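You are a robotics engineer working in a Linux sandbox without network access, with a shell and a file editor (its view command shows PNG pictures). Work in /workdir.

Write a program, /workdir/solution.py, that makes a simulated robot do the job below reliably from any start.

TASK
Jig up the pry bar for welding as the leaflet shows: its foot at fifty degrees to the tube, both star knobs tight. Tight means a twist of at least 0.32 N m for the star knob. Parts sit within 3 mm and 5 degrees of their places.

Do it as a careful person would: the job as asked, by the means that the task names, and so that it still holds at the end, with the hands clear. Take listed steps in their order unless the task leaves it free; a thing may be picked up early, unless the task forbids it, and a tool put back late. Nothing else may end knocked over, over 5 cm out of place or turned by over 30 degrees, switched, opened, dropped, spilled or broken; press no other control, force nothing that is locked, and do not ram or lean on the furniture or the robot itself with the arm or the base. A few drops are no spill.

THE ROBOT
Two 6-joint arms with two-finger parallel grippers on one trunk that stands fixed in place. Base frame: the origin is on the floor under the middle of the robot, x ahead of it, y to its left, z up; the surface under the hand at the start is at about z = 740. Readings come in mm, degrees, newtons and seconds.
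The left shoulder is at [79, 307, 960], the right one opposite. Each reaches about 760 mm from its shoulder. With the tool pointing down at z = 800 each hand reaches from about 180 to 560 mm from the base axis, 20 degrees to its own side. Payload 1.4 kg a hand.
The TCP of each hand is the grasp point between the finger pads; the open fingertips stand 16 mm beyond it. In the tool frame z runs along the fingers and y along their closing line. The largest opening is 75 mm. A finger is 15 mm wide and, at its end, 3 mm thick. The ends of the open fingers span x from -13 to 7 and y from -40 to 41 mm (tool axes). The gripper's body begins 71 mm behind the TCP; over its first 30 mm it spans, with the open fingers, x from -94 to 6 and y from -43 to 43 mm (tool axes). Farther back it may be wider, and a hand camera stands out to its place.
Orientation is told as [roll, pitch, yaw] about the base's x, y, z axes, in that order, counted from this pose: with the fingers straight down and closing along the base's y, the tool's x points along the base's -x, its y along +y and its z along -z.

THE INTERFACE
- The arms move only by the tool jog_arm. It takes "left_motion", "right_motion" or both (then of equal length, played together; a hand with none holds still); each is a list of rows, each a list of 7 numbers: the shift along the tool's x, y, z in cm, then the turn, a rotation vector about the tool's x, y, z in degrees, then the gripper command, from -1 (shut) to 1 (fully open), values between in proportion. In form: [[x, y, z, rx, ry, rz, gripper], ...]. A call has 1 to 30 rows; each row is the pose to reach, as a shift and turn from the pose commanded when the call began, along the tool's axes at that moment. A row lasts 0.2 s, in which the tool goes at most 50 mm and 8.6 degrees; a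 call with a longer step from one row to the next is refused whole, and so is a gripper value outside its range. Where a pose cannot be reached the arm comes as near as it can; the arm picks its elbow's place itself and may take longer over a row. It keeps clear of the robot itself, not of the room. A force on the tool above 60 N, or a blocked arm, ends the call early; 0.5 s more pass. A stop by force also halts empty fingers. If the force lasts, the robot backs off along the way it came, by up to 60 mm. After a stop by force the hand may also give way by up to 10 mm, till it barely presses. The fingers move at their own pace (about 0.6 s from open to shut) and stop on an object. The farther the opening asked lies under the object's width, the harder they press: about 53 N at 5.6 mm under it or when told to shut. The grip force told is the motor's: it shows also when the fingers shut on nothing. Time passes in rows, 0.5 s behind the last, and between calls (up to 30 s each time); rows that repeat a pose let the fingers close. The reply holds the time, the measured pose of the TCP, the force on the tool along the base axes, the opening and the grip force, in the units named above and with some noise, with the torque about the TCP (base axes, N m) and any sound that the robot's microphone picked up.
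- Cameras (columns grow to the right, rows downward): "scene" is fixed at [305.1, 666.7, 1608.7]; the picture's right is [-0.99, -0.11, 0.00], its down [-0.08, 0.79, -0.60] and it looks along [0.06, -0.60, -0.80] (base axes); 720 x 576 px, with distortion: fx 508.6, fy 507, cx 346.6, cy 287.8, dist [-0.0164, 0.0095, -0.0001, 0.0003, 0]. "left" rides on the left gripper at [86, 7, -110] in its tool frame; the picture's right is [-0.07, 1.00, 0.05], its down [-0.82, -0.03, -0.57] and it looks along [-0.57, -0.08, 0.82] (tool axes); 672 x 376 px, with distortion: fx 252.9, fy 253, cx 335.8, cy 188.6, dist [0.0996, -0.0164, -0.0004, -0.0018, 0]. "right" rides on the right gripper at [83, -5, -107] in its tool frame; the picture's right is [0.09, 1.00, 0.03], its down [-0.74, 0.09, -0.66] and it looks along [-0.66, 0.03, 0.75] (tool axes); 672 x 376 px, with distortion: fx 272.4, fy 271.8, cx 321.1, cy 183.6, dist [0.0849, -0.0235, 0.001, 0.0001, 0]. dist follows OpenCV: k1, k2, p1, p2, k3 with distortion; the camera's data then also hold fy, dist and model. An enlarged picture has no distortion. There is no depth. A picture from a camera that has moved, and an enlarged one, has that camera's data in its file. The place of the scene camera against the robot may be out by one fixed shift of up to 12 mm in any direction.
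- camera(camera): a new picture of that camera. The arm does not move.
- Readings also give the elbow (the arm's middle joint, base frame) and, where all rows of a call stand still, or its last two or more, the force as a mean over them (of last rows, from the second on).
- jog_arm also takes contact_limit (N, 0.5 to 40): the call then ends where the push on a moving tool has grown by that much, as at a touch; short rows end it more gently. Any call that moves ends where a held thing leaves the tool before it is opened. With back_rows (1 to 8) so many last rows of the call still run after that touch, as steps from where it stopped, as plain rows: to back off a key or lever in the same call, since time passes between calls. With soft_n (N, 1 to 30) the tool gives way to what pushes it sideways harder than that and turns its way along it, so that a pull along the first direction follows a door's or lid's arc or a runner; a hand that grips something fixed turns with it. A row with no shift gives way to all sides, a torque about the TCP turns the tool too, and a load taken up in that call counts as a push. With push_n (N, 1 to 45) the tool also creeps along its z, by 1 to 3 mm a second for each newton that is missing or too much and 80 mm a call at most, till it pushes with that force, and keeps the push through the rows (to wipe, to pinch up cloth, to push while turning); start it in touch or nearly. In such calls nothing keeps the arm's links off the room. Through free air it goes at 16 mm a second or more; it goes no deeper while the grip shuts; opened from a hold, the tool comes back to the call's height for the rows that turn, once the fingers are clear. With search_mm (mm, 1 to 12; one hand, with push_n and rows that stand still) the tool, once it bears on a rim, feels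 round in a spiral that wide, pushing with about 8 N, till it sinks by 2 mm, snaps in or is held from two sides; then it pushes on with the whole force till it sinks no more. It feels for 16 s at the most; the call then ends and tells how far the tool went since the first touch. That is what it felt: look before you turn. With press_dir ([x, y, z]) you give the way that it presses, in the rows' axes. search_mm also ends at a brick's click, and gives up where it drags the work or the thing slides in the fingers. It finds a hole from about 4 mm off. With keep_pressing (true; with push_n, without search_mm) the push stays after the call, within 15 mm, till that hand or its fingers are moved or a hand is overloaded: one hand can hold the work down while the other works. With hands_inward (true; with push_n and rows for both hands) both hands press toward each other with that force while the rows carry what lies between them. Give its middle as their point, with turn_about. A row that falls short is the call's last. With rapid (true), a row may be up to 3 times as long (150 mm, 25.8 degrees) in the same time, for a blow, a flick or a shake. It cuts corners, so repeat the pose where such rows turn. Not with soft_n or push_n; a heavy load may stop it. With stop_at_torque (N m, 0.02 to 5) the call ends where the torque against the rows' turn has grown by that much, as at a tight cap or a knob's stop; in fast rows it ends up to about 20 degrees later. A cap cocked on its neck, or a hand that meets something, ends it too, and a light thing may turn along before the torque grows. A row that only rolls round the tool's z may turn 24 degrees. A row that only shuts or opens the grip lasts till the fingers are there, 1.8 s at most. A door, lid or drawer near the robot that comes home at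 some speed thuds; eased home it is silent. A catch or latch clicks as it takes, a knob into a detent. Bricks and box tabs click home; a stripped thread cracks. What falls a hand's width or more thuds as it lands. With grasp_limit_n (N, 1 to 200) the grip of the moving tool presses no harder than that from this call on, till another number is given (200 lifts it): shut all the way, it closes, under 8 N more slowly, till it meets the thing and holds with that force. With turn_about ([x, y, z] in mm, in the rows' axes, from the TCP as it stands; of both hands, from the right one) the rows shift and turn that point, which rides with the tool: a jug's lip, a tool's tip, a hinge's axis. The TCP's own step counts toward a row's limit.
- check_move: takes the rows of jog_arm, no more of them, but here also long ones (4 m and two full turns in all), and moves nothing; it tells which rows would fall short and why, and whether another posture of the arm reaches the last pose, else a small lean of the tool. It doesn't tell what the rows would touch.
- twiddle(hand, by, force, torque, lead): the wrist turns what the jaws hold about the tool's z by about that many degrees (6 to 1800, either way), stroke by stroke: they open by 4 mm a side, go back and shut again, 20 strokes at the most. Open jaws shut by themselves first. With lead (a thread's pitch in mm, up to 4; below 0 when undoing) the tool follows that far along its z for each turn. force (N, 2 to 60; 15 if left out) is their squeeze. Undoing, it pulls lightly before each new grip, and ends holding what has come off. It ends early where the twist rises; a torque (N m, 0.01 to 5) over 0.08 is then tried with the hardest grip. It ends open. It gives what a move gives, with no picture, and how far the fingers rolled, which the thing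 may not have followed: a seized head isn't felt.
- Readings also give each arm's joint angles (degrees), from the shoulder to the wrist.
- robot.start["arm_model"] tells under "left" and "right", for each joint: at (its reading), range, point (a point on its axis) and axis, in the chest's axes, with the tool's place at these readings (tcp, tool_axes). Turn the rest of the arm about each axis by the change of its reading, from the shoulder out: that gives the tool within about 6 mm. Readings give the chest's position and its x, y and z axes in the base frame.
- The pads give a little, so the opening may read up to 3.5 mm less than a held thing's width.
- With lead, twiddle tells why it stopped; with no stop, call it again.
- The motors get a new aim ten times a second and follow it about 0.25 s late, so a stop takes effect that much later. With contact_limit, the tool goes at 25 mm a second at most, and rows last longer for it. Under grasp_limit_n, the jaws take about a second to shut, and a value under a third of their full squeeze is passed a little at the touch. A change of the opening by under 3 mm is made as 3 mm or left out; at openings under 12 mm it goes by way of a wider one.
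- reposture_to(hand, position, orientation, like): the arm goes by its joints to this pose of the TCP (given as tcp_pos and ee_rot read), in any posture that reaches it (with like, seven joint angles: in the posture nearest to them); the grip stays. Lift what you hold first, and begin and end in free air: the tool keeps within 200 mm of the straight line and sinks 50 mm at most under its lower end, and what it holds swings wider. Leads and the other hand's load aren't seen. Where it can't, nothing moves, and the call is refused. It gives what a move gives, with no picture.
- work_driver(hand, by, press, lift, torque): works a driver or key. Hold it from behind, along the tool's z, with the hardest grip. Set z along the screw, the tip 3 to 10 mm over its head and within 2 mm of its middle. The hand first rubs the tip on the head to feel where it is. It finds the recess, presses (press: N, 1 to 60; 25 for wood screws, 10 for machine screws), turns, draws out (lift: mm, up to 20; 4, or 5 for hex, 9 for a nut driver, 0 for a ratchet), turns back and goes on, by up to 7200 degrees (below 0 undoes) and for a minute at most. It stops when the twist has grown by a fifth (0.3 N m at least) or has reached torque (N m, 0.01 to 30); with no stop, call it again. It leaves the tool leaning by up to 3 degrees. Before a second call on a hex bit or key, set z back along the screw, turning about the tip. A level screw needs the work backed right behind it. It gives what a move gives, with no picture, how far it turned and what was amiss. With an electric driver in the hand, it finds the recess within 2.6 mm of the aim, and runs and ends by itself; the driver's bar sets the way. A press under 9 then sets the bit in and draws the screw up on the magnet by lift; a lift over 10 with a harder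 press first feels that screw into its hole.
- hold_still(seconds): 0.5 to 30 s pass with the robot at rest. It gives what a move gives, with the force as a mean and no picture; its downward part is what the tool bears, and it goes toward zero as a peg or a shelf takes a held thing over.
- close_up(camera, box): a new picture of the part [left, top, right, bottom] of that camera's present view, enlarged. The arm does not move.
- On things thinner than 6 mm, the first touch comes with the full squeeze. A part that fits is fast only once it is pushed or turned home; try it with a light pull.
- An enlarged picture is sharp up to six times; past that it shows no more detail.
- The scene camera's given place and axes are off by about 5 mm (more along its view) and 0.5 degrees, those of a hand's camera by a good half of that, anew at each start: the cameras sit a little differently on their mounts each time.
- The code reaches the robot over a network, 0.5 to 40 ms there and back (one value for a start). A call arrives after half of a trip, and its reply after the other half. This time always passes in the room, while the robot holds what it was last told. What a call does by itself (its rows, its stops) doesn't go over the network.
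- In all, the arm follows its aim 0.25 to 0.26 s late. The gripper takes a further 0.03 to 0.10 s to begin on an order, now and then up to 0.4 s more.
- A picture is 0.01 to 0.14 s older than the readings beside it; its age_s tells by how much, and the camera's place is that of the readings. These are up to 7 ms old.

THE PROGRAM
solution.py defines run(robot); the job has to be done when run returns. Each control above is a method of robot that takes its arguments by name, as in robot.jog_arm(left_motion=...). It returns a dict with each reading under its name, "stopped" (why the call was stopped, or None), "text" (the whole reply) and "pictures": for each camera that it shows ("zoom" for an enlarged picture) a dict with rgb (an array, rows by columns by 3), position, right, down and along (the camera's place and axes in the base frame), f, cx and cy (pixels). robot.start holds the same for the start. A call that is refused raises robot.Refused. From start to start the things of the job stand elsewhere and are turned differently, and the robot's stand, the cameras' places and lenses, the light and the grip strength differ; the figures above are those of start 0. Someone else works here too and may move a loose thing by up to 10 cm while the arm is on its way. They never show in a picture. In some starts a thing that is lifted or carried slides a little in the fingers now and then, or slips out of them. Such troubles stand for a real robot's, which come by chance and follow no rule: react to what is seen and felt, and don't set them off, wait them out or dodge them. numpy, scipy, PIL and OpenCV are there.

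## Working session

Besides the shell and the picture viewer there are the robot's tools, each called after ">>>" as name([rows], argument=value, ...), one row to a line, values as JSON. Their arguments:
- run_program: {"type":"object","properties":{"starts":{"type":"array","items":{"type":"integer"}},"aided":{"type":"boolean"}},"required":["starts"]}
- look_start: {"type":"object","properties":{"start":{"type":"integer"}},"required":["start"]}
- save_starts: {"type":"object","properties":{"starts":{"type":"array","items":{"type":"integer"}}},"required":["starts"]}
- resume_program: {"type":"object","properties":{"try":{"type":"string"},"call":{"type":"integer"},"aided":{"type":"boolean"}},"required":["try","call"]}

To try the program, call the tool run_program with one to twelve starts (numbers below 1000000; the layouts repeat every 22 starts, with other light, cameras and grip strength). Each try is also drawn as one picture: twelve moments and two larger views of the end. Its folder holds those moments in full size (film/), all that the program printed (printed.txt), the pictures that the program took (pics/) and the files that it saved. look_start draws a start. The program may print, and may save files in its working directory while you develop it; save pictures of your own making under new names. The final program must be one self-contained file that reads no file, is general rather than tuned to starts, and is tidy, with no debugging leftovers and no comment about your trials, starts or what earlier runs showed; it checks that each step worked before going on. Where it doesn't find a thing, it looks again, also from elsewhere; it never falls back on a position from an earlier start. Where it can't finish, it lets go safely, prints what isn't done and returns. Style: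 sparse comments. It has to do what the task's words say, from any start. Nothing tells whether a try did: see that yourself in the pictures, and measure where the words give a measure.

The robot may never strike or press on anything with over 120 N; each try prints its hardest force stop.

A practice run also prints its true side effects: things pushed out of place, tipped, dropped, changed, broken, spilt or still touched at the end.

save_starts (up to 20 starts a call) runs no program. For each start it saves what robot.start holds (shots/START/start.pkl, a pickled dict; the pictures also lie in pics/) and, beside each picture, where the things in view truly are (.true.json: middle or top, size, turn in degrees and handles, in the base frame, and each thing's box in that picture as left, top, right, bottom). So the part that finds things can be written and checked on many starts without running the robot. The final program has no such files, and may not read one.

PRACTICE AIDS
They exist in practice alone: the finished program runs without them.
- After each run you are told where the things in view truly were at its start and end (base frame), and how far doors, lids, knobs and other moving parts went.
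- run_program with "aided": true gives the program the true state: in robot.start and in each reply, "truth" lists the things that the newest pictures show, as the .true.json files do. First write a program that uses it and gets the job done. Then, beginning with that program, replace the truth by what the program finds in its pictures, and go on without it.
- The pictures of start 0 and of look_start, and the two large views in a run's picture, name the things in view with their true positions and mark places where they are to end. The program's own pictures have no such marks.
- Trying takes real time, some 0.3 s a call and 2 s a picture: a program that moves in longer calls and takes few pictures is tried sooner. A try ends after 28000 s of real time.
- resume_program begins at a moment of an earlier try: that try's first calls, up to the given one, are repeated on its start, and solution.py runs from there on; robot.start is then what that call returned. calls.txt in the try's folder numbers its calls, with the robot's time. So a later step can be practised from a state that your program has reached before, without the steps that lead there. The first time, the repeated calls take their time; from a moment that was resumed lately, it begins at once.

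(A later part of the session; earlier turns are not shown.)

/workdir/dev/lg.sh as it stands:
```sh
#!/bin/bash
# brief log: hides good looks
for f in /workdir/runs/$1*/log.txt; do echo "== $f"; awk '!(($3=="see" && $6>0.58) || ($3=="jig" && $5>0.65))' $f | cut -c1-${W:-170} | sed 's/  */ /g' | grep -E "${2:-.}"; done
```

```bash
cd /workdir; kill 8149; W=150 dev/lg.sh 032 '[A-Z]{3}|>|File|Error' | grep -v 'LOOKED' | head -150
```

```text
== /workdir/runs/032_start47/log.txt
 94 167 STOCK boards 2 missing []
 808 968 > l stopped in row 20 (left hand): the torque grew by the amount asked; the commanded pose is now the measured one
 813 982 > l stopped in row 2 (left hand): the torque grew by the amount asked; the commanded pose is now the measured one
 814 985 > l stopped in row 7 (left hand): the torque grew by the amount asked; the commanded pose is now the measured one
 816 987 TIGHT [-3.2, 0.0, 0.4] [0.06, 0.43, 0.0]
 886 1180 > l stopped in row 21 (left hand): the torque grew by the amount asked; the commanded pose is now the measured one
 891 1192 > l stopped in row 2 (left hand): the torque grew by the amount asked; the commanded pose is now the measured one
 892 1195 > l stopped in row 6 (left hand): the torque grew by the amount asked; the commanded pose is now the measured one
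 894 1196 TIGHT [-0.7, -0.5, -0.2] [0.01, 0.11, 0.01]
 904 1204 END cpu 121 mem 287 14 2
== /workdir/runs/032_start48/log.txt
 96 164 STOCK boards 2 missing []
 209 287 BLOCKED 13.4/0.3 10.5/0.9 9.8/3.7 10.2/4.0 9.0/6.3 9.4/6.6 [-2.7 -5.4 9.4] [2.6, 4.9, 8.7]
 229 303 BLOCKED 14.4/-0.6 11.6/0.1 10.1/2.1 9.3/4.8 9.8/5.3 9.6/5.1 [-0.9 -4.2 9.6] [2.7, 3.6, 6.4]
 454 498 BLOCKED 17.5/-1.4 14.9/-0.7 11.7/-0.3 9.7/1.4 9.2/1.2 9.3/1.2 [-1. 0.8 9. ] [3.1, -2.1, 5.5]
 536 561 TROUBLE the sleeve is not where it was
 600 639 BLOCKED 18.0/-1.2 15.2/-0.5 10.4/-1.8 8.0/-0.7 6.2/1.0 4.2/2.5 3.8/4.0 3.7/3.9 3.5/3.7 [ 0.5 1.2 -3.5] [-7.6, 6.2, 2.8]
 605 641 MISFIT sleeve 2.8 mm 0.3 deg [-0.9 0.5 2.6] E[-0.8 0.8 3.6] t180/0
 940 1029 > l stopped in row 18 (left hand): the torque grew by the amount asked; the commanded pose is now the measured one
 941 1034 > l stopped in row 12 (left hand): the torque grew by the amount asked; the commanded pose is now the measured one
 943 1035 TIGHT [-4.3, 0.8, 0.1] [0.03, -1.14, 0.03]
 999 1178 > l stopped in row 18 (left hand): the torque grew by the amount asked; the commanded pose is now the measured one
1000 1184 > l stopped in row 13 (left hand): the torque grew by the amount asked; the commanded pose is now the measured one
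1002 1185 TIGHT [-15.9, 5.5, 0.0] [-0.58, -1.88, -0.09]
1012 1195 END cpu 132 mem 345 14 2
== /workdir/runs/032_start52/log.txt
 95 172 STOCK boards 2 missing []
 567 628 TROUBLE the sleeve is not where it was
 624 707 BLOCKED 22.2/-1.4 18.1/-2.1 15.8/-0.8 13.4/0.3 10.9/1.3 10.2/4.0 9.6/6.8 9.6/6.6 10.0/7.1 [ 0.7 -3.3 10. ] [-3.5, -6.4, 7.1]
 648 727 BLOCKED 20.8/-0.2 17.4/-0.1 14.5/0.5 10.8/0.3 10.1/3.0 9.7/6.1 9.9/6.2 9.7/5.9 [-0.6 -2.8 9.7] [-4.5, 4.4, 4.0]
 669 746 BLOCKED 22.2/0.4 19.6/1.4 16.3/1.5 12.3/1.0 10.5/2.7 10.0/5.6 10.3/5.8 9.6/8.7 9.6/8.6 [ 1.6 -1.8 9.6] [-7.5, 4.6, 6.6]
 689 764 BLOCKED 26.4/1.9 21.9/0.9 18.7/1.2 15.8/1.8 11.6/1.1 10.3/3.2 9.8/6.2 9.7/6.1 9.3/9.1 9.2/8.9 [-1.4 -3.2 9.2] [-5.0, 4.3, 7.5]
 711 782 BLOCKED 21.2/-1.3 18.9/-0.1 17.9/2.4 17.7/5.5 18.3/6.0 18.2/5.9 [-0.1 -5.4 18.2] [-1.6, 3.8, 3.1]
 712 784 TROUBLE the sleeve does not go into its place
 945 986 TROUBLE something keeps the fingers from the knob
 979 1010 PLATE MOVED 0.8 mm 0.14 deg
1015 1038 PLATE MOVED 0.4 mm 0.18 deg
1080 1235 > l stopped in row 3 (left hand): the torque grew by the amount asked; the commanded pose is now the measured one
1081 1241 > l stopped in row 12 (left hand): the torque grew by the amount asked; the commanded pose is now the measured one
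1083 1243 TIGHT [5.0, -1.1, 0.9] [0.06, 0.1, -0.06]
1158 1442 > l stopped in row 3 (left hand): the torque grew by the amount asked; the commanded pose is now the measured one
1159 1446 > l stopped in row 9 (left hand): the torque grew by the amount asked; the commanded pose is now the measured one
1161 1448 TIGHT [-5.6, 3.9, 0.0] [-0.14, -0.1, 0.04]
1171 1457 END cpu 148 mem 326 14 2
== /workdir/runs/032_start54/log.txt
 114 239 STOCK boards 1 missing ['tube', 'foot']
 132 289 > l stopped in row 7 (left hand): the held thing left the tool; the commanded pose is now the measured one
 133 291 TROUBLE the saddle is not where it was
 560 734 STOCK boards 1 missing []
 560 734 TROUBLE no tube is to be seen
 889 1028 PLATE MOVED 1.1 mm 0.49 deg
1025 1250 > l stopped in row 10 (left hand): the torque grew by the amount asked; the commanded pose is now the measured one
1026 1256 > l stopped in row 13 (left hand): the torque grew by the amount asked; the commanded pose is now the measured one
1028 1258 TIGHT [-5.0, -0.9, -1.4] [0.26, -0.11, -0.04]
1088 1405 > l stopped in row 10 (left hand): the torque grew by the amount asked; the commanded pose is now the measured one
1089 1410 > l stopped in row 10 (left hand): the torque grew by the amount asked; the commanded pose is now the measured one
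1091 1411 TIGHT [2.2, -0.4, 0.3] [0.14, -0.03, 0.06]
1101 1419 END cpu 288 mem 366 14 2
== /workdir/runs/032_start55/log.txt
 91 147 STOCK boards 2 missing []
 445 486 TROUBLE the tube has turned in the fingers
 461 506 TROUBLE something keeps the fingers from the tube
 594 619 BLOCKED 25.0/-3.3 22.8/-2.0 20.8/-0.5 18.1/0.2 17.1/2.8 17.3/2.9 17.4/2.9 [ 3.6 1.2 20.2] [5.3, -2.6, 7.0]
 603 625 > l left hand out of reach, approached as far as the arm can: row 3 (row 3: joint 4 at its end (1 is at the should
 606 627 > l left hand out of reach, approached as far as the arm can: row 2 (row 2: joint 4 at its end (1 is at the should
 613 633 > l left hand out of reach, approached as far as the arm can: row 2 (row 2: joint 4 at its end (1 is at the should
 637 660 > l left hand out of reach, approached as far as the arm can: row 1 (row 1: the arm can't take that pose from this
 660 681 > l left hand out of reach, approached as far as the arm can: row 1 (row 1: the arm can't take that pose from this
 704 714 PLATE MOVED 0.3 mm 0.26 deg
 739 755 TROUBLE something keeps the fingers from the strap
 760 773 TROUBLE something keeps the fingers from the strap
 782 798 TROUBLE something keeps the fingers from the strap
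 782 798 PUT ASIDE
 796 821 CRASH DEV LIMIT
 796 821 END cpu 103 mem 387 10 0
== /workdir/runs/032_start58/log.txt
 97 165 STOCK boards 2 missing []
 201 318 STOCK boards 2 missing []
 201 318 TROUBLE no chill can be brought to its place
 329 442 TROUBLE the jaws missed the pin
 563 648 TROUBLE the sleeve is not where it was
 599 706 TROUBLE something keeps the fingers from the sleeve
 640 750 MISFIT sleeve 2.4 mm 7.4 deg [0.1 0.2 2.4] E[ 0.1 -1.9 2.9] t7/0
 690 810 TROUBLE something keeps the fingers from the foot
 693 813 TROUBLE the foot has turned in the fingers
 713 835 TROUBLE the foot is not where it was
 720 845 TROUBLE the foot lies otherwise than it seemed
 720 845 PUT ASIDE
 733 871 CRASH DEV LIMIT
 733 871 END cpu 136 mem 297 9 0
== /workdir/runs/032_start59/log.txt
 92 145 STOCK boards 2 missing []
 279 323 > l stopped in row 5 (left hand): the held thing left the tool; the commanded pose is now the measured one
 280 324 TROUBLE the pin is not where it was
 318 382 > l stopped in row 1 (left hand): the held thing left the tool; the commanded pose is now the measured one
 319 384 TROUBLE the pin is not where it was
 546 614 TROUBLE the tube is not where it was
 548 614 TROUBLE the tube is not where it was
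 548 614 PUT ASIDE
 603 697 TROUBLE something keeps the fingers from the tube
 643 736 TROUBLE the tube is not where it was
 666 756 BLOCKED 25.5/18.3 25.8/20.1 25.2/22.3 24.5/24.9 24.9/25.3 24.9/24.9 [12.9 -3.3 29.6] [-8.1, -3.3, 15.0]
 682 765 NOJIG r 0.38 92 [ 2.6 -4.3 -2. ] [ 1.1 0.3 -0.4]
 684 766 NOJIG r 0.27 82 [ 2. -0.2 2.7] [ 1.6 -3.2 -0.3]
 690 776 BLOCKED 18.7/-0.7 17.2/1.2 16.5/3.6 17.2/4.1 17.2/3.7 [ 3.7 -1.5 19.3] [5.7, 1.5, 2.5]
 692 778 NOJIG r 0.34 119 [4.9 4.4 5. ] [-0.2 -1.4 0.7]
 696 780 NOJIG r 0.15 168 [ 4.6 -10.4 10.1] [ 0.6 -4.1 0. ]
 700 782 NOJIG r 0.17 177 [ 10.4 -11.3 3.3] [-3.8 -0.8 -1.1]
 702 783 NOJIG r 0.17 163 [ 8.2 -18.6 5.9] [-4.2 0.2 -2.2]
 704 785 NOJIG r 0.19 174 [ 7.9 -19.8 5.5] [-2.4 -1.6 -1.3]
 706 787 NOJIG r 0.28 196 [ 2.9 -24.7 7.5] [-4.6 -1.5 1.5]
 708 788 NOJIG r 0.23 129 [ 1.8 -2. 0.2] [-2.1 -2.5 -1.8]
 719 803 BLOCKED 31.6/45.9 31.4/48.0 29.2/48.0 27.5/48.6 26.1/49.6 23.9/49.9 22.0/50.7 21.4/52.5 21.0/52.4 20.4/52.0 [ 9.7 1.3 27.1] [-10.2, -1.2,
 721 806 NOJIG r 0.14 158 [ 7.3 3.9 -5.2] [-1.9 2.4 1. ]
 725 809 NOJIG r 0.24 243 [-6.1 -9.3 9.8] [-1.5 2. 3.2]
 729 811 NOJIG r 0.17 145 [-5.9 -4. 0.7] [-0.4 -0.4 3.4]
 731 812 NOJIG r 0.13 113 [ 9.3 20.4 -1.8] [3.3 0.4 3.3]
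 733 814 NOJIG r 0.20 143 [6.4 9.9 0. ] [ 0.4 -0.9 0.8]
 735 815 NOJIG r 0.22 144 [4.7 3.9 2.7] [-1.8 1.6 1. ]
 737 817 NOJIG r 0.14 105 [ 7. 9. -1.1] [ 1.1 -0.6 1.3]
 745 829 BLOCKED 22.5/3.8 22.0/5.7 21.1/7.6 18.9/8.4 16.2/6.1 15.4/8.5 16.0/8.9 [ 5.5 -5.7 19. ] [-13.5, -1.6, 4.9]
 747 831 NOJIG r 0.14 201 [ -0.4 -11. 8. ] [-3.4 -5.1 -0.8]
 751 833 NOJIG r 0.17 192 [ 3.6 -6.9 3.3] [-0.7 -3. -0.1]
 755 834 NOJIG r 0.14 147 [ 1.5 -6.1 3. ] [ 0.7 -3. -0.2]
 757 836 NOJIG r 0.19 177 [ 1.4 -15.1 7.5] [-1.5 -4. 2.1]
 759 837 NOJIG r 0.20 184 [ 1.7 -14.8 6.3] [-1.1 -1.2 2.2]
 761 839 NOJIG r 0.19 180 [ 1.9 -14.3 6.2] [-1.2 -1.8 2.2]
 763 840 NOJIG r 0.21 171 [ 1.2 -18.8 7.7] [-0.8 -0.1 1.8]
 770 852 BLOCKED 20.7/1.1 21.5/4.5 21.2/7.0 19.0/4.4 18.3/7.0 19.4/7.6 [ 6.2 0.4 22.4] [-6.5, -0.5, 1.3]
 771 853 TROUBLE the tube does not go into its place
 771 853 PUT ASIDE
 779 865 BLOCKED 34.9/1.7 32.3/2.5 28.7/2.3 26.1/3.2 20.9/1.4 19.3/3.3 16.8/4.1 [-11.3 0.1 14. ] [7.3, 1.4, 4.5]
 781 868 CRASH DEV LIMIT
 781 868 END cpu 116 mem 336 7 0
== /workdir/runs/032_start60/log.txt
 92 151 STOCK boards 1 missing []
 209 325 NOJIG l 0.57 88 [ 0.1 -3. -6.2] [ 0.6 0.8 -0. ]
 237 340 PLATE MOVED 0.4 mm 0.15 deg
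 280 401 STOCK boards 2 missing []
 280 401 TROUBLE no chill can be brought to its place
 281 401 PLATE MOVED 0.5 mm 0.19 deg
 413 538 TROUBLE something keeps the fingers from the pin
 967 1165 > l stopped in row 7 (left hand): the torque grew by the amount asked; the commanded pose is now the measured one
 968 1171 > l stopped in row 12 (left hand): the torque grew by the amount asked; the commanded pose is now the measured one
 970 1172 TIGHT [-11.1, 2.3, 0.7] [0.07, -0.38, 0.0]
1037 1351 > l stopped in row 7 (left hand): the torque grew by the amount asked; the commanded pose is now the measured one
1038 1356 > l stopped in row 10 (left hand): the torque grew by the amount asked; the commanded pose is now the measured one
1040 1357 TIGHT [4.0, -2.0, 1.0] [-0.12, -0.04, -0.11]
1050 1366 END cpu 188 mem 311 14 2
```

```bash
cd /workdir; cat src/g_plan.py src/h_hands.py
```

```text
# ---------------------------------------------------------------- planning

ROUND = spin(np.arange(0, 360, 15.0))
# The poses of a part that cannot be told from the plain one.
SYMMETRY = {"pin": ROUND, "chill": ROUND, "saddle": ROUND[::12], "knob": ROUND[::4],
            "sleeve": np.vstack([ROUND, turned(ROUND, 180 * X, 17 * Z)])}
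# How far each part goes down between first meeting the jig and sitting in its place.
DEPTH = {"chill": 12, "saddle": 12, "pin": 13, "block": 12, "tube": 17, "sleeve": 20, "foot": 35, "strap": 23, "knob": 6}
WEIGHT = {"tube": 4.0, "foot": 6.5, "block": 4.0, "strap": 2.0, "saddle": 1.5}
# The ways in which the jaws can close on a part, each with the spots to close on.
PINCHES = {
    "pin": [(Y, box([0], [0], (-7, 6, 16, 26)))],
    "chill": [(Y, box([0], [0], (-6.5, 7.5))), (Z, [(11, 0, 7)])],
    "saddle": [(X, [(0, 0, 8), (0, 19, 8), (0, 24, 20), (0, 0, -6.5)]), (Y, box((0, 7), [0], (7, 14, 21))),
               (Y, box((-6, 0, 6), [24], [21]))],
    "block": [(rot(-3 * Z) @ Y, box((0, 13, 26, 40), [0], (7, 19))), (Z, box((0, 17, 34, 52), (-10, 10), [13]))],
    "tube": [(Y, box((-125, -94, -62, -36, -12), [0], [10])), (Z, box((-94, -62, -30), (-12, 12), [10]))],
    "sleeve": [(Y, box([0], [0], (17, 28))), (Z, [(0, 0, 17)])],
    "foot": [(Y, box((16, 31), [-12], (5, 22, 39))), (rot(6.75 * Z) @ Y, box((52, 69), [-10], (5, 22, 39))),
             (Z, box((36, 52, 68), [-10], [22]))],
    "strap": [(X, box([0], (-30, -10, 10, 34), [40])), (X, box([0], [36], (8, 24))), (Z, box([0], (-35, -14, 14), [40]))],
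    "knob": [(Y, [(0, 0, 15)]), (X, [(0, 0, 15)]), (Z, [(13, 0, 15)])],
}
PAD = np.array([(x, 0, TIP - z) for z in np.r_[1:27:2, 29:66:4] for x in np.arange(5, -6.5 - 0.9 * z, -2 - 3 * (z > 27))])
PLAY = 8.0
# The foot goes in tip first and drawn back, where its taper leaves room; it then pushes the tube home and slides on.
TIP_FIRST = pose([(-18, -2.5, 36), (-8, 0.2, 36), (2, -0.8, 36)], rot(8 * Y))

Hold = collections.namedtuple("Hold", "cost grip width pose")
Route = collections.namedtuple("Route", "cost legs pose", defaults=[None])


def symmetry(kind, scale):
    poses = SYMMETRY.get(kind, ROUND[:1])
    return pose(poses[:, :3, 3] * scale, poses[:, :3, :3])


def pinches(kind, shape, scale):
    """The sound grips on a part: what speaks against each, the tool's pose in the part's frame, and the width."""
    rows, weight = [], shape.filling[0].mean(0)
    turns = (rot(np.outer(np.arange(0, 360, 15), Y))[:, None] @ rot([0 * Z, 180 * Z])).reshape(-1, 3, 3)
    depths = pose(np.outer(np.array([2.5, 6, 11]) - TIP, Z))
    for way, spots in PINCHES[kind]:
        for spot in np.multiply(spots, scale):
            on_axis = len(SYMMETRY.get(kind, ())) > 1 and norm(spot[:2]) == 0
            R = rot(align(Y, way) * (way[1] < 1)) @ turns[::1 + on_axis]
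            grips = (pose(spot, R)[:, None] @ depths).reshape(-1, 4, 4)
            solids = shape.body.solids[:2] if kind == "saddle" and spot @ way > 20 else shape.body.solids
            first, last = Body(solids).span(apply(grips, PAD), way)
            low, high = first.min(1, keepdims=True), last.max(1, keepdims=True)
            touch = (first < low + 1.2) & (last > high - 1.2) & (PAD[:, 2] > -12)
            if kind in ("pin", "chill", "sleeve") and way[2] == 0:
                touch &= np.abs(apply(grips, PAD)[..., 0]) < 1.5
            count = touch.sum(1, keepdims=True) + 1e-6
            middle = touch @ PAD / count
            spread = (norm(PAD - middle[:, None]) * touch).sum(1) / count[:, 0] + 1e-6
            lever = norm(np.cross(apply(grips, middle[:, None])[:, 0] - weight, way))
            grips = shifted(grips, (low + high) / 2 * way)
            cost = (5 + WEIGHT.get(kind, 0.8) * lever / 12) / spread + 1.5 * way[2]
            sound = (spread > 1.5) & (high - low < OPEN - PLAY)[:, 0] & (shape.body.distance(apply(grips, PALM_SKIN)).min(1) > 5)
            rows += zip(cost[sound], grips[sound], (high - low)[sound, 0])
    return [np.array(column) for column in zip(*rows)]


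def slack(arm, tools, widths, obstacles, floor=-np.inf):
    """How much more room than it wants the hand has at each of these poses."""
    shut, wider = (np.float32(np.vstack([jaw_points(width), arm.fitting_points])) for width in (0, 1))
    widths, wanted = np.float32(np.broadcast_to(widths, len(tools))), 0.035 * norm(shut - TIP * Z)
    spare = np.full(len(tools), 8.0)
    for step in (9, 1):
        hopeful = np.flatnonzero(spare > -3)
        for i in np.array_split(hopeful, len(hopeful) // (300 * step) + 1):
            points = apply(np.float32(tools[i]), shut[::step] + np.multiply.outer(widths[i], (wider - shut)[::step]))
            spare[i] = (np.minimum(obstacles.distance(points, 14), points[..., 2] - floor) - wanted[::step]).min(1)
    return spare


def shortfall(value, enough, unit_size, least):
    return np.where(value < least, np.inf, (np.maximum(enough - value, 0) / unit_size) ** 2)


def backed(tool, distance):
    return tool @ pose(-distance * Z)


def varied(holds, count):
    """The best holds that differ from each other."""
    holds = sorted((hold for hold in holds if hold.cost < np.inf), key=COST)
    grips = np.reshape([hold.grip for hold in holds], (-1, 4, 4))
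    return [holds[i] for i in distinct((grips[:, :3] * (25, 0, 30, 1)).reshape(-1, 12), count, 9.5)]


COST = operator.attrgetter("cost")


class Planner:
    """Chooses the grips by which a part gets from where it is to its place, from hand to hand if need be."""

    def __init__(self, room, kind):
        self.room, self.kind, self.shape = room, kind, room.shapes[kind]
        self.costs, self.grips, self.widths = pinches(kind, self.shape, room.plate.scale)
        self.symmetry, self.plain_costs = symmetry(kind, room.plate.scale), self.costs

    def refresh(self):
        self.costs = self.plain_costs

    def tire_of(self, grip):
        """Makes a grip and its like dearer, so that a repeated attempt comes to use another."""
        distance, angle = gap(self.grips, grip)
        self.costs = self.costs + 1.0 * (distance + angle < 20)

    def holds(self, arm, poses, obstacles, placing, held=None, via=()):
        """The holds that an arm can have on the part at any of these poses: with any grip, or with the one it has."""
        costs, grips, widths = (np.array([value]) for value in held[:3]) if held else (self.costs, self.grips, self.widths)
        leeway = 3.0 * bool(held)
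        tools = shifted(poses, leeway * Z)[:, None] @ grips
        s, g = np.nonzero((tools[..., 2, 2] < 0.1) & (inverse(arm.base, tools)[1] > -15))
        if not len(s):
            return []
        tools, openings = tools[s, g], widths[g] + PLAY
        passed = [shifted(tools, (DEPTH[self.kind] + 12) * Z), backed(tools, 35)] + [poses[s] @ T @ grips[g] for T in via]
        q, margin = arm.joints(np.array([tools] + passed), 3)
        q, margin = q[:3], np.minimum(margin[0], margin.min(0) + 2)
        elevation = unit((tools @ arm.given_mount - tools)[:, :3, 3])[:, 2]
        cost = costs[g] + (angle_between(tools[:, :3, 2], -Z) / 50) ** 2 + shortfall(margin, 7, 5, 0.5 - leeway)
        cost += shortfall(elevation, 0.55, 0.3 if placing else 0.5, -0.2)
        i = np.flatnonzero(cost < np.inf)
        cost[i] += shortfall(slack(arm, tools[i], openings[i], obstacles, self.room.bench), 3.5, 2.5, -0.5 - leeway / 2)
        i = np.argsort(cost)[:np.isfinite(cost).sum()]
        i = i[np.unique(g[i] * 4 + s[i] % 4, return_index=True)[1]]
        if len(i):
            gaps = self.room.clearance(arm, q[:, i], obstacles + self.room.parked(self.room.other(arm)), hand=False)
            cost[i] += shortfall(gaps.reshape(3, -1).min(0), 30, 14, 3 - leeway)
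            cost[i] += shortfall(slack(arm, backed(tools[i], 20), openings[i], obstacles), 2, 2.5, -1 - leeway / 2)
        return sorted((Hold(cost[k], grips[g[k]], widths[g[k]], poses[s[k]]) for k in i if cost[k] < np.inf), key=COST)

    def partners(self, arm, hold, others):
        """What it costs to join a hold with each of the other hand's, and that hand's grip in doing so."""
        taker = self.room.other(arm)
        grips = self.symmetry[:, None] @ np.array([other.grip for other in others])
        widths = np.array([other.width for other in others]) + PLAY
        local = inv(hold.grip) @ grips
        s, g = np.nonzero(local[..., 2, 2] < 0.6)
        cost = np.full(grips.shape[:2], np.inf)
        cost[s, g] = 4 + shortfall(slack(taker, local[s, g], widths[g], jaws(hold.width + 3) + arm.fittings), 6, 2.5, 0.5)
        return cost.min(0), grips[cost.argmin(0), np.arange(len(others))]

    def meeting(self, arm, grip, other_grip):
        """A pose in the air, low over the work, at which both hands can have these grips on the part."""
        room, hands = self.room, ((arm, grip), (self.room.other(arm), other_grip))
        spots = room.rng.uniform((300, -150, room.bench + 90), (540, 200, room.bench + 280), (12000, 3))
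        R = Rotation.from_quat(room.rng.normal(size=(len(spots), 4))).as_matrix()
        poses = pose(spots - R @ self.shape.centre, R)
        for hand, held in hands:
            poses = poses[inverse(hand.base, poses @ held)[1] > 4]
        if not len(poses):
            return None
        q, margin = zip(*[hand.joints(np.array([poses @ held, backed(poses @ held, 60)]), 2) for hand, held in hands])
        centres = apply(poses, [self.shape.centre])[:, 0]
        cost = shortfall(np.min(margin, (0, 1)), 18, 8, 3) + centres[:, 2] / 60 + norm(centres - room.plate.centre) / 100
        cost += sum(np.maximum((poses @ held)[:, 2, 2], 0) for _, held in hands)
        obstacles = room.standing() + TRUNK
        for i in np.argsort(cost)[:min(80, np.isfinite(cost).sum())]:
            if obstacles.distance(apply(poses[i], self.shape.skin)).min() > 30 and all(
                    room.clearance(hand, q[k][:, i], obstacles).min() > 25
                    and room.clearance(hand, q[k][:, i], room.other(hand).body(q[1 - k][0, i]), hand=False).min() > 20
                    for k, (hand, _) in enumerate(hands)):
                return poses[i]
        return None

    def extended(self, route, others):
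        """The routes that go on from this one by handing the part over."""
        arm, hold = route.legs[-1]
        costs, grips = self.partners(arm, hold, others) if others else ((), ())
        return [Route(route.cost + cost + other.cost, route.legs + [(self.room.other(arm), other._replace(grip=grip))])
                for cost, grip, other in zip(costs, grips, others) if cost < np.inf]

    def routes(self, starts, ends):
        """Chains of holds that lead from a starting hold to a final one, the cheapest first."""
        found, chains = [], []
        for arm, holds in starts.items():
            final = {hold.grip.tobytes(): hold for hold in ends[arm][::-1]}
            found += [Route(hold.cost + end.cost, [(arm, hold)], end.pose)
                      for hold in holds if (end := final.get(hold.grip.tobytes()))]
            chains += [Route(hold.cost, [(arm, hold)]) for hold in varied(holds, 14)]
        finals = {arm: varied(holds, 40) for arm, holds in ends.items()}
        free = varied(map(Hold, self.costs, self.grips, self.widths, self.grips), 120)
        for _ in range(3):
            bound = min([chain.cost for chain in chains], default=np.inf) + 5
            yield from sorted((route for route in found if route.cost < bound), key=COST)[:6]
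            found = [route for route in found if route.cost >= bound]
            found += [route for chain in chains for route in self.extended(chain, finals[self.room.other(chain.legs[-1][0])])]
            yield from sorted((route for route in found if route.cost < bound + 6), key=COST)[:6]
            found = [route for route in found if route.cost >= bound + 6]
            longer = {id(route.legs[-1][1].pose): route for route in sorted(
                (route for chain in chains for route in self.extended(chain, free)), key=COST, reverse=True)}
            chains = sorted(longer.values(), key=COST)[:30]
        yield from sorted((route for route in found if route.cost < np.inf), key=COST)[:20]

    def route(self, starts, ends):
        """The cheapest route whose handovers can be reached, with the pose to which the part goes first."""
        for route in self.routes(starts, ends):
            meetings = [self.meeting(arm, a.grip, b.grip) for (arm, a), (_, b) in zip(route.legs, route.legs[1:])]
            if all(meeting is not None for meeting in meetings):
                return route._replace(pose=meetings[0]) if meetings else route
        return None


# ---------------------------------------------------------------- handling

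THREAD_PITCH, SNUG_TORQUE, FINAL_TORQUE, PROOF_TORQUE = 1.25, 0.25, 0.7, 0.5
# How far, in mm and degrees, a part may be off when it has been set into its place, and when it surely lies on its seat.
SET_IN, LYING = (np.diag(np.power(spread, -2.0)) for spread in ((3, 3, 0.6, 3, 3, 4), (3, 3, 0.05, 0.3, 0.3, 2)))


def longest_run(flags):
    runs = [list(run) for flag, run in itertools.groupby(range(len(flags)), flags.__getitem__) if flag]
    return max(runs, key=len, default=[])


def levelled(part, goal):
    """The part's pose with the height and the tilt of the goal."""
    T = turned(part.T, align(part.T[:3, 2], goal[:3, 2]), part.centre)
    return shifted(T, (goal - T)[2, 3] * Z)


class Hands:
    """Takes parts up, hands them over and sets them in, guided by the cameras."""

    def __init__(self, room):
        self.room = room
        self.studs = Shape([prism(circle(4, 16, spot), 0, STUD_TOP) for spot in STUDS], scale=room.plate.scale)

    def pictures(self, cameras, thing, border):
        views = [self.room.picture_of(camera, apply(thing.T, thing.shape.corners), border) for camera in cameras]
        return [view for view in views if view]

    def locate(self, part, views, spread, scene_slack):
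        """Finds a part near where it is thought to be."""
        room, cover = self.room, self.room.standing(part)
        slacks = [0 if view.arm else scene_slack for view in views]

        def fit_from(T, reaches):
            return Fit([Thing(part.kind, part.shape, T)], views, cover, spread, reaches, slacks, 0.008)

        fits = [fit_from(part.T, reaches) for reaches in ((2, 1, 0.7), (5, 3, 1.5, 0.7))]
        if max(fit.support for fit in fits) < 0.75:
            gallery = Gallery(part.kind, part.shape, part.centre, views, cover)
            steps = room.rng.multivariate_normal(np.zeros(6), np.linalg.inv(information(spread)), 3000) * 2
            tried = shifted(turned(part.T, steps[:, 3:], part.centre), steps[:, :3])
            better, _ = climb(gallery.score, tried, [(12, 40, 1.2, 2), (3, 60, 0.6, 1)], room.rng, part.shape)
            fits += [fit_from(T, (3, 1.5, 0.7)) for T in better]
        poses = np.array([fit.T for fit in fits])
        steps = np.c_[apply(poses, [part.shape.centre])[:, 0] - part.centre, rotvec(poses @ inv(part.T))]
        surprise = np.log1p((steps @ information(spread) * steps).sum(1))
        fit = fits[np.argmax([fit.support for fit in fits] - 0.04 * surprise)]
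        if fit.support < 0.42:
            raise Lost(part)
        part.T = fit.T
        return fit

    def look_at(self, part, arm, spread, scene_slack=2.0):
        return self.locate(part, self.pictures([arm, None], part, 18), spread, scene_slack)

    def inspect(self, arm, scene_slack=2.0):
        """Finds how the part sits in the fingers."""
        part, axes = arm.load, np.kron(np.eye(2), arm.tool[:3, :3])
        part.T = arm.tool @ arm.grip
        firm, slid = (axes * np.power(spread, -2.0) @ axes.T for spread in ((3, 0.7, 3, 3, 8, 3), (8, 1, 8, 5, 40, 5)))
        try:
            self.look_at(part, arm, firm, scene_slack)
        except Lost:
            self.locate(part, self.pictures([arm, None], part, 45), slid, scene_slack)
        arm.grip = inv(arm.tool) @ part.T

    def jig(self):
        return [self.room.plate, Thing("studs", self.studs, self.room.plate.T)] + self.room.seated

    def sight_jig(self, arm):
        """Corrects the arm's model, for this place only, by what its camera sees of the jig."""
        marks, views = self.jig(), self.pictures([arm], self.room.plate, 8)
        lever, centre = np.eye(6), np.mean([mark.centre for mark in marks], 0)
        lever[:3, 3:] = np.radians(np.cross(np.eye(3), arm.tool[:3, 3] - centre)).T
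        spread, cover = lever.T @ information((3, 0.7)) @ lever, self.room.standing() + arm.cargo()
        fits = [Fit(marks, views, cover, spread, reaches) for reaches in ((2, 1, 0.7), (6, 3, 1.5, 0.7))]
        if max(map(SUPPORT, fits)) < 0.55:
            fits.append(Fit(marks, views, cover, spread, (16, 10, 6, 3, 1.5, 0.7)))
        fit = max(fits, key=SUPPORT)
        if fit.support < 0.45 or fit.found[0] < 100:
            return None
        arm.fix = inv(fit.motion) @ arm.fix
        return fit

    def follow_jig(self):
        """Looks whether the plate has slid on the bench; returns the scene camera's picture of it."""
        marks, views = self.jig(), self.pictures([None], self.room.plate, 10)
        fit = max((Fit(marks, views, self.room.standing(), FLAT, reaches)
                   for reaches in ((2, 1), (8, 4, 2, 1), (25, 15, 8, 4, 2, 1))), key=SUPPORT)
        corners = apply(marks[0].T, marks[0].shape.corners)
        if fit.support > 0.45 and fit.found[0] > 250 and norm(apply(fit.motion, corners) - corners).max() > 1:
            for mark in marks:
                mark.T = fit.motion @ mark.T
        return views

    def go_near(self, arm, tool, way, distance):
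        """Travels to a pose that lies as much of this distance short of the given one as the arm can reach."""
        q, margin = arm.joints(shifted(tool, np.outer(np.linspace(distance, 0, 8), way)))
        self.room.travel(arm, q[np.minimum(margin, 2).argmax()])

    def withdraw(self, arm, opening):
        arm.open(opening)
        arm.line(backed(arm.tool, 45))

    def grasp(self, arm, part, grip, width, obstacles):
        """Brings the open jaws round the part, looking again on the way, and shuts them."""
        tool = part.T @ grip
        plays = PLAY + np.arange(16, -1, -2)
        spare = slack(arm, np.tile(tool, (len(plays), 1, 1)), width + plays, obstacles, self.room.bench)
        opening = width + plays[np.minimum(spare + 2, plays / 2).argmax()]
        self.go_near(arm, backed(tool, 30), -tool[:3, 2], 35)
        arm.open(opening)
        for distance in (18, 0):
            self.look_at(part, arm, (4, 3) if distance else (1.5, 1))
            shift, turn = gap(part.T @ grip, tool)
            if shift > 10 or turn > 8:
                raise Trouble(f"the {part.kind} lies otherwise than it seemed")
            arm.reach(backed(part.T @ grip, distance), 3 if distance else 0.8)
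        if gap(arm.tool, part.T @ grip)[0] > 4:
            self.withdraw(arm, opening)
            raise Trouble(f"something keeps the fingers from the {part.kind}")
        arm.open(0)
        if abs(arm.width - width + 1) > 6:
            self.withdraw(arm, max(opening, arm.width + PLAY))
            raise Trouble(f"the jaws missed the {part.kind}")
        arm.load, arm.grip = part, inv(arm.tool) @ part.T
        arm.grip[1, 3] = inv(grip)[1, 3]

    def pick(self, arm, part, hold, lift):
        self.room.park(self.room.other(arm))
        self.grasp(arm, part, inv(part.T) @ hold.pose @ hold.grip, hold.width, self.room.standing(part))
        arm.reach(shifted(arm.tool, lift * Z), 10)
        self.inspect(arm)

    def let_go(self, arm):
        arm.unload()
        self.withdraw(arm, arm.width + PLAY + 1.5)

    def hand_over(self, giver, grip, width, meeting):
        room, part = self.room, giver.load
        taker = room.other(giver)
        posture = giver.joints(meeting @ inv(giver.grip))[0]
        if room.clearance(giver, posture, taker.body())[0] < 35:
            room.park(taker)
        room.travel(giver, posture)
        self.inspect(giver)
        if gap(part.T @ grip, meeting @ grip)[1] > 10:
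            raise Trouble(f"the {part.kind} has turned in the fingers")
        self.grasp(taker, part, grip, width, giver.body())
        self.let_go(giver)
        self.inspect(taker)

    def steer(self, arm, goal, share=1.0, turning=True):
        """Moves the load by a share of what it is off a pose."""
        part = arm.load
        part.T = arm.tool @ arm.grip
        arm.shift(share * (apply(goal, part.shape.centre) - part.centre), turning * rotvec(goal @ inv(part.T)), part.centre)

    def aim(self, arm, goal, depth):
        """Brings the load down to just over a pose, looking after each step."""
        for attempt, height in enumerate(depth + np.r_[9, 6.5, 5, 4, 4, 4, 4]):
            sighted = self.sight_jig(arm)
            if attempt < 2:
                self.inspect(arm, 0.3 if sighted else 2.0)
            off = apply(arm.tool @ arm.grip - goal, arm.load.shape.corners)
            if attempt and norm(off[:, :2]).mean() < 0.4 + 0.12 * attempt and off[:, 2].mean() < height + 5:
                break
            self.steer(arm, shifted(goal, height * Z), 0.65 if attempt > 1 else 1, attempt < 3)

    def lower(self, arm, goal, beyond=1.5, wiggles=0):
        """Lowers the load to a pose, wiggling it where it sticks; returns how high over the pose it stays."""
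        def strain():
            return np.array([(arm.tool - arm.tool_at(arm.aim))[2, 3], arm.reply[arm.side + "_force"][2]])

        shape, ring, free = arm.load.shape, np.vstack([at_height(circle(1, 6))] * 2 + [0 * X]), strain()
        turn, stuck_at = rotvec(goal @ inv(arm.tool @ arm.grip)), []
        for _ in range(36):
            centre, (lag, push) = apply(arm.tool @ arm.grip, shape.centre), strain() - free
            off = centre - apply(goal, shape.centre)
            if (lag < 3 or lag < 7 and push < 6) and off[2] - lag > -beyond:
                sideways = np.clip(0.6 * (norm(off[:2]) - 0.6), 0, 0.7) * unit(off * (1, 1, 0))
                step = min(3.5, off[2] - lag + beyond + 0.5)
                share = step / max(off[2] - 3, step)
                arm.shift(-sideways - step * Z, share * turn, centre)
                turn = (1 - share) * turn
            elif off[2] > 1.8 and sum(height < off[2] + 3 for height in stuck_at) < wiggles:
                stuck_at.append(off[2])
                turns = np.vstack([1.5 * ring[:6], ring[6:, 1:2] * 2.5 * Z]) * min(40 / shape.radius, 1)
                arm.send(arm.displaced(2 * ring, turns, centre))
            else:
                break
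        return off[2]

    def seat(self, arm, goal):
        """Sets the load into its place; where it does not go in, tries a little nearer and farther."""
        way = goal @ TIP_FIRST if arm.load.kind == "foot" else [goal]
        depth = (12 if arm.load.kind == "foot" else DEPTH[arm.load.kind]) * self.room.plate.scale
        self.room.park(self.room.other(arm))
        self.go_near(arm, shifted(way[0] @ inv(arm.grip), (depth + 12) * Z), Z, 10)
        for offset in np.outer((0, 1.5, -1.5, 3, -3), unit((goal[:3, 3] - self.room.camera(arm).eye) * (1, 1, 0))):
            entry, *onward = shifted(np.array(way), offset)
            self.aim(arm, entry, depth)
            height = self.lower(arm, entry, 0 if onward else 1.5, 2)
            if onward and height < 5:
                for waypoint in onward:
                    self.sight_jig(arm)
                    self.steer(arm, waypoint)
                    self.steer(arm, waypoint, 0.65, False)
                height = self.lower(arm, shifted(goal @ pose(TIP_FIRST[-1, :3, 3] * (1, 1, 0)), offset), wiggles=2)
            if height < min(3.5, depth / 2):
                return
            rise = apply(entry - arm.tool_at(arm.aim) @ arm.grip, arm.load.shape.centre)[2] + depth + 10
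            arm.shift((rise + WEIGHT.get(arm.load.kind, 0)) * Z)
        raise Trouble(f"the {arm.load.kind} does not go into its place")

    def true_up(self, arm, goal):
        """Lets the load stand, and pushes it lengthwise on its seat until it lies just short of its stop pin."""
        part, opening = arm.unload(), arm.width + PLAY + 1.5
        try:
            for attempt in range(4):
                arm.open(opening)
                part.T = levelled(part, goal)
                self.look_at(part, arm, LYING, 0.3 if self.sight_jig(arm) else 2.0)
                miss = apply(part.T - goal, part.shape.centre) @ goal[:3, 0] + 0.3
                if abs(miss) < 0.8 + 0.2 * attempt:
                    break
                arm.open(0)
                way, start, steps = -np.sign(miss) * goal[:3, 0], arm.tool, 0
                while (arm.tool - start)[:3, 3] @ way < abs(miss) and steps < 7 + abs(miss):
                    arm.shift(way)
                    steps += 1
                arm.shift(-0.6 * (steps - (arm.tool - start)[:3, 3] @ way) * way)
        finally:
            self.withdraw(arm, opening)

    def set_down(self, arm, goal):
        self.room.park(self.room.other(arm))
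        self.go_near(arm, shifted(goal @ inv(arm.grip), 15 * Z), Z, 10)
        self.lower(arm, goal, 10)
        self.let_go(arm)

    def turning_arc(self, knob, seat):
        """The arm, and its longest run of tool poses, by which a knob can be turned clockwise."""
        room, options = self.room, []
        obstacles = room.standing(knob) + TRUNK
        for arm, lean in itertools.product(room.arms, (15, 30, 40, 46)):
            grip = pose(14 * Z, rot((180 - lean) * Y)) @ pose((6 - TIP) * Z)
            ring = seat @ spin(np.arange(360, 0, -8.0)) @ grip
            q, margin = arm.joints(np.array([ring, shifted(ring, 12 * Z), backed(ring, 35)]))
            free = (margin.min(0) > 2) & (slack(arm, ring, 50, obstacles) > 0)
            free &= room.clearance(arm, q[0], obstacles + room.parked(room.other(arm)), hand=False) > 15
            run = np.int32(longest_run(np.tile(free, 2)))
            run = run[max(len(run) - 24, 0) // 2:][:24] % len(ring)
            options.append((len(run) - lean / 6 if len(run) > 2 else -99, arm, ring[run]))
        return max(options, key=operator.itemgetter(0))[1:]

    def screw(self, knob, seat):
        """Turns a knob down its stud, stroke by stroke, until it takes the final twist."""
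        arm, arc = self.turning_arc(knob, seat)
        if len(arc) < 3:
            raise Trouble("no hand can turn the knob")
        self.room.park(self.room.other(arm))
        height, opening = np.clip((inv(seat) @ knob.T)[2, 3], 0, 8), 38 * self.room.plate.scale + 12
        entry, lead = shifted(arc[len(arc) // 2], height * Z), THREAD_PITCH * 8 * (len(arc) - 1) / 360
        self.go_near(arm, backed(entry, 27), -entry[:3, 2], 15)
        arm.open(opening)
        try:
            for distance in (15, 0):
                self.sight_jig(arm)
                arm.reach(backed(entry, distance), 1.5)
            arm.send(arm.joints(shifted(arc[len(arc) // 2::-1], height * Z))[0])
            for _ in range(int((height + 2.5) / lead) + 2):
                heights = np.maximum(height - np.linspace(0, lead, len(arc)), 0)
                q, height = arm.joints(shifted(arc, np.outer(heights, Z)))[0], heights[-1]
                if self.stroke(arm, q, seat[:3, 3]):
                    return arm
                arm.open(opening)
                arm.send(q[norm(q - arm.aim).argmin()::-1])
            raise Trouble("the knob does not get tight")
        finally:
            self.withdraw(arm, opening)

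    def stroke(self, arm, q, axis):
        """Grips the knob and turns it through these postures; tells whether it has become tight."""
        arm.open(0)
        if arm.width < 28:
            raise Trouble("the jaws missed the knob")
        if not arm.send(q[1:], stop_at_torque=SNUG_TORQUE):
            return False
        rest = q[norm(q - arm.q).argmin() + 1:]
        if not len(rest) or not arm.send(arm.rows(rest[:10], turn=3.2), stop_at_torque=FINAL_TORQUE):
            return False
        arm.shift(0 * Z, -7 * Z, axis)
        torque = arm.reply[arm.side + "_ft_torque"][2]
        arm.send(arm.q)
        return torque > PROOF_TORQUE
```

```bash
cd /workdir; cat src/i_job.py
```

```text
# ----------------------------------------------------------------- the job

Place = collections.namedtuple("Place", "kind spot height yaw", defaults=(0, 0))
KNOB_SEAT, KNOB_START = 45, 52
STEPS = [
    [Place("chill", CHILL_HOLE)] + [Place("saddle", hole) for hole in SADDLE_HOLES],
    [Place("pin", hole) for hole in PIN_HOLES],
    [Place("block", BLOCK_HOLES[0])],
    [Place("tube", CHILL_HOLE, 15)],
    [Place("sleeve", CHILL_HOLE, 15)],
    [Place("foot", (86.6, -74.4), 0, 50)],
    [Place("strap", stud) for stud in STUDS],
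    [Place("knob", stud, KNOB_START) for stud in STUDS],
]
HELD_DOWN_BY = {"chill": "tube", "saddle": "tube", "tube": "strap", "strap": "knob"}


class Job:
    def __init__(self, robot):
        self.room = Room(robot)
        self.filled, self.tight = {}, set()
        self.hands, self.planners = None, {}

    def get_ready(self):
        room = self.room
        room.find_plate()
        room.rescale(np.mean(room.learn_arms()))
        self.set_up()
        self.take_stock()

    def set_up(self):
        self.hands = Hands(self.room)
        self.planners = {kind: Planner(self.room, kind) for kind in KIT}

    def holder(self):
        return next((arm for arm in self.room.arms if arm.load), None)

    def loose_parts(self):
        return [part for part in self.room.parts if part not in self.room.seated]

    def recheck(self, parts, views):
        """Keeps those of the parts that the pictures still show."""
        room = self.room
        for part in parts:
            again = match(room, part.kind, part.shape, part.T[None], views, room.standing(part))
            part.T = again.T
            if again.merit < 0.62:
                room.parts.remove(part)

    def search_bench(self):
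        """Looks over the whole bench for the boards and the parts; returns guesses for those still missing."""
        room = self.room
        views = room.survey(AREA, room.likely_spots(300), 8, (220, 340))
        del room.fixtures[2:]
        board = Search(room, views).board([jig_board_shape(room.plate.scale)], 0.45)
        room.recalibrate(views, [room.plate] + [board] * bool(board))
        Search(room, views).board([bar_board_shape(stretch) for stretch in (0.95, 1, 1.06)], 0.34)
        self.recheck(self.loose_parts(), views)
        return Search(room, views).parts(0.7)

    def take_stock(self):
        for guess in sorted(self.search_bench(), key=MERIT, reverse=True):
            if guess.merit > 0.4 and guess.kind in missing_kinds(self.room):
                self.look_round(guess.centre, 30 + guess.shape.radius / 2)

    def look_round(self, centre, radius):
        """Looks closely at a patch of the bench, for the parts that are missing."""
        views, area = self.room.survey_patch(centre, radius, 3 + (radius > 100))
        self.recheck([part for part in self.loose_parts() if norm((part.centre - centre)[:2]) < radius], views)
        Search(self.room, views, area).parts(0.68)

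    def goals(self, place):
        goal = self.room.plate.at(*place[1:])
        if place.kind == "sleeve" and STEPS[3][0] in self.filled:
            goal[:2, 3] = self.filled[STEPS[3][0]].T[:2, 3]
        return goal @ (ROUND if place.kind == "knob" else self.planners[place.kind].symmetry)

    def misfit(self, part, place):
        """How far a part is from its place, in mm and degrees."""
        goals = self.goals(place)
        distance, angle = gap(goals @ pose(part.shape.centre), part.T @ pose(part.shape.centre))
        if len(goals) > 2:
            angle = angle_between(goals[:, :3, 2], part.T[:3, 2])
        return distance.min(), angle.min()

    def sits(self, part, place):
        distance, angle = self.misfit(part, place)
        return distance < 2.2 and angle < 3.8

    def verify(self, part, place, arm=None):
        """Measures whether a part sits in its place: from where the arm is, and in doubt from more sides."""
        room, hands = self.room, self.hands
        with contextlib.suppress(Lost):
            if arm and hands.look_at(part, arm, SET_IN, 0.3 if hands.sight_jig(arm) else 2) and self.sits(part, place):
                return True
        spots = apply(part.T, part.shape.filling[0][:20])
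        room.clear_view(spots)
        hands.follow_jig()
        views, arm = hands.pictures([None], part, 20), min(room.arms, key=lambda each: norm(each.base - part.centre))
        for _ in room.tour(arm, spots, 3, (150, 260), room.bench + 85, np.tile(0.3 * np.eye(3), (len(spots), 1, 1))):
            if hands.sight_jig(arm):
                views += hands.pictures([arm], part, 20)
        hands.locate(part, views, (4, 10), 0.3)
        return self.sits(part, place)

    def accept(self, part, place):
        """Counts a part as seated, and from now on as a landmark of the jig."""
        goals = self.goals(place)
        goal = goals[gap(goals, part.T)[1].argmin()]
        part.T = levelled(part, goal)
        if part.kind in ("chill", "saddle", "pin", "block", "knob"):
            part.T[:3, 3] = goal[:3, 3]
        self.filled[place] = part
        self.room.seated = list(self.filled.values())

    def vacate(self, place):
        self.filled.pop(place)
        self.tight.discard(place)
        self.room.seated = list(self.filled.values())

    def plan(self, part, goals):
        """The best way to bring a part to one of these poses, or None."""
        room, planner, holder = self.room, self.planners[part.kind], self.holder()
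        obstacles = room.standing(part) + TRUNK
        via = TIP_FIRST[::2] if part.kind == "foot" else ()
        ends = {arm: planner.holds(arm, goals, obstacles, True, None, via) for arm in room.arms}
        if holder:
            held = Hold(0.0, inv(holder.grip), holder.width + 1, part.T)
            ends[holder] += planner.holds(holder, goals, obstacles, True, held, via)
            return planner.route({holder: [held]}, ends)
        starts = {arm: planner.holds(arm, part.T @ planner.symmetry, obstacles, False) for arm in room.arms}
        return planner.route(starts, ends)

    def take(self, part, goals, route):
        """Gets the part into a hand that can bring it to one of the goals; returns that hand and that goal."""
        if not self.holder():
            arm, hold = route.legs[0]
            self.planners[part.kind].tire_of(hold.grip)
            self.hands.pick(arm, part, hold, DEPTH[part.kind] + 15)
        for _ in range(6):
            route = self.plan(part, goals)
            if not route:
                break
            if len(route.legs) == 1:
                return self.holder(), route.pose
            _, hold = route.legs[1]
            self.hands.hand_over(self.holder(), hold.grip, hold.width, route.pose)
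        self.put_aside()
        raise Trouble(f"the {part.kind} cannot be brought to its place as it is held")

    def resting_places(self, part, rests):
        """Poses in which the part lies by itself on a board."""
        room, poses = self.room, [np.zeros((0, 4, 4))]
        R = rot(room.rng.uniform(0, 360, (400, 1)) * Z) @ np.array(rests)[room.rng.integers(len(rests), size=400), :3, :3]
        for board in room.fixtures[2:]:
            spots = apply(board.T, at_height(room.rng.uniform((-130, -75), (130, 75), (len(R), 2))))
            tried = pose(spots - R @ part.shape.centre, R)
            tried[:, 2, 3] = board.body.high[0, 2] - (R[:, 2] @ part.shape.corners.T).min(1)
            others = room.standing(part, board) + Body(board.body.solids[1:])
            poses.append(tried[others.distance(apply(tried, part.shape.skin[::3])).min(1) > 15][:60])
        return np.concatenate(poses)

    def put_aside(self):
        """Lays down what a hand holds: on a firm face if the grip allows, else as it is held."""
        arm = self.holder()
        part, obstacles = arm.load, self.room.standing() + TRUNK
        held = Hold(0.0, inv(arm.grip), arm.width + 1, part.T)
        firm = [T for T, tilt in part.shape.rests if tilt > 12]
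        hanging = [pose(R=rot(angle * Y)) @ arm.grip for angle in (180, 160)]
        for rests in (firm, [T for T, _ in part.shape.rests], hanging):
            holds = self.planners[part.kind].holds(arm, self.resting_places(part, rests), obstacles, True, held)
            if holds:
                return self.hands.set_down(arm, holds[0].pose)
        raise Trouble(f"there is no place to lay the {part.kind} down")

    def fit_one(self, places):
        """Fills one of these places."""
        room, hands, holder = self.room, self.hands, self.holder()
        parts = [holder.load] if holder else self.loose_parts()
        pairs = [(part, place) for place in places for part in parts if part.kind == place.kind]
        options = [(route, part, place) for part, place in pairs if (route := self.plan(part, self.goals(place)))]
        if not options:
            self.put_aside() if holder else self.take_stock()
            raise Trouble(f"no {places[0].kind} " + ("can be brought to its place" if pairs else "is to be seen"))
        route, part, place = min(options, key=lambda option: option[0].cost)
        sliding = part.kind in ("tube", "foot")
        if sliding and self.misfit(part, place)[0] < 12:
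            (arm, hold), goal = route.legs[0], self.goals(place)[0]
            hands.pick(arm, part, hold, 2)
            hands.aim(arm, goal, 0)
            hands.lower(arm, goal, wiggles=2)
        else:
            arm, goal = self.take(part, self.goals(place), route)
            hands.seat(arm, goal @ pose(1.5 * X * (part.kind == "tube")))
        hands.true_up(arm, goal) if sliding else hands.let_go(arm)
        if not self.verify(part, place, arm):
            raise Trouble("the {} sits {:.1f} mm and {:.1f} degrees off".format(part.kind, *self.misfit(part, place)))
        self.accept(part, place)
        self.planners[part.kind].refresh()

    def tighten(self, place):
        knob, seat = self.filled[place], place._replace(height=KNOB_SEAT)
        self.room.seated.remove(knob)
        try:
            arm = self.hands.screw(knob, self.goals(seat)[0])
            self.hands.look_at(knob, arm, np.diag([1, 1, 0.05, 1, 1, 0.003]))
            if not self.verify(knob, seat, arm):
                raise Trouble("the knob binds before it is down on its strap")
            self.accept(knob, seat)
            self.filled[place] = self.filled.pop(seat)
            self.tight.add(place)
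        finally:
            self.room.seated = list(self.filled.values())

    def review(self):
        """Looks whether all that was seated still sits in its place."""
        room, views = self.room, self.hands.follow_jig()
        for place, part in list(self.filled.items()):
            fit = max((Fit([part], views, room.standing(part), FLAT, reaches) for reaches in ((2, 1), (8, 4, 2, 1))),
                      key=SUPPORT)
            shift = norm(apply(fit.motion, part.centre) - part.centre)
            if part.kind != "knob" and fit.expected.sum() > 0.4 * part.shape.aspects[3].mean():
                if fit.support < 0.35 or shift > 1.8:
                    self.vacate(place)
                    if self.verify(part, place):
                        self.accept(part, place)

    def recover(self, trouble, count):
        lost = isinstance(trouble, Lost) and trouble.part in self.loose_parts()
        if self.holder() and (lost or count % 3 == 0):
            self.put_aside()
        if lost:
            self.room.parts.remove(trouble.part)
            self.look_round(trouble.part.centre, 100 + trouble.part.shape.radius / 2)

    def advance(self):
        """Does the next thing that the leaflet asks for; tells whether there was one."""
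        if not self.holder():
            self.review()
        for step in STEPS:
            places = [place for place in step if place not in self.filled]
            if any(HELD_DOWN_BY.get(place.kind) == other.kind for place in places for other in self.filled):
                return False
            if places:
                self.fit_one(places)
                return True
        for place in STEPS[-1]:
            if place not in self.tight:
                self.tighten(place)
                return True
        return False

    def work(self):
        pending, setbacks = [], collections.Counter()
        while max(setbacks.values(), default=0) < 10:
            try:
                if pending:
                    self.recover(*pending.pop())
                if not self.advance():
                    return
            except Trouble as trouble:
                print(f"Setback: {trouble}.")
                stage = len(self.filled) + len(self.tight)
                setbacks[stage] += 1
                pending = [(trouble.with_traceback(None), setbacks[stage])]

    def leave(self):
        """Empties the hands and takes them clear of the work."""
        for _ in range(3):
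            with contextlib.suppress(Trouble):
                if self.holder():
                    self.put_aside()
        for arm in list(self.room.berths) * 2:
            with contextlib.suppress(Trouble):
                self.room.park(arm)

    def undone(self):
        empty = [f"a {place.kind} is not in its place" for step in STEPS for place in step if place not in self.filled]
        return empty + ["a knob is not tight" for place in STEPS[-1] if place not in self.tight]


def run(robot):
    job = Job(robot)
    try:
        job.get_ready()
        job.work()
    except (Trouble, robot.Refused) as trouble:
        print(f"Giving up: {trouble}.")
    job.leave()
    print("Not done: " + "; ".join(job.undone()) + "." if job.undone() else "The pry bar is jigged up.")
```

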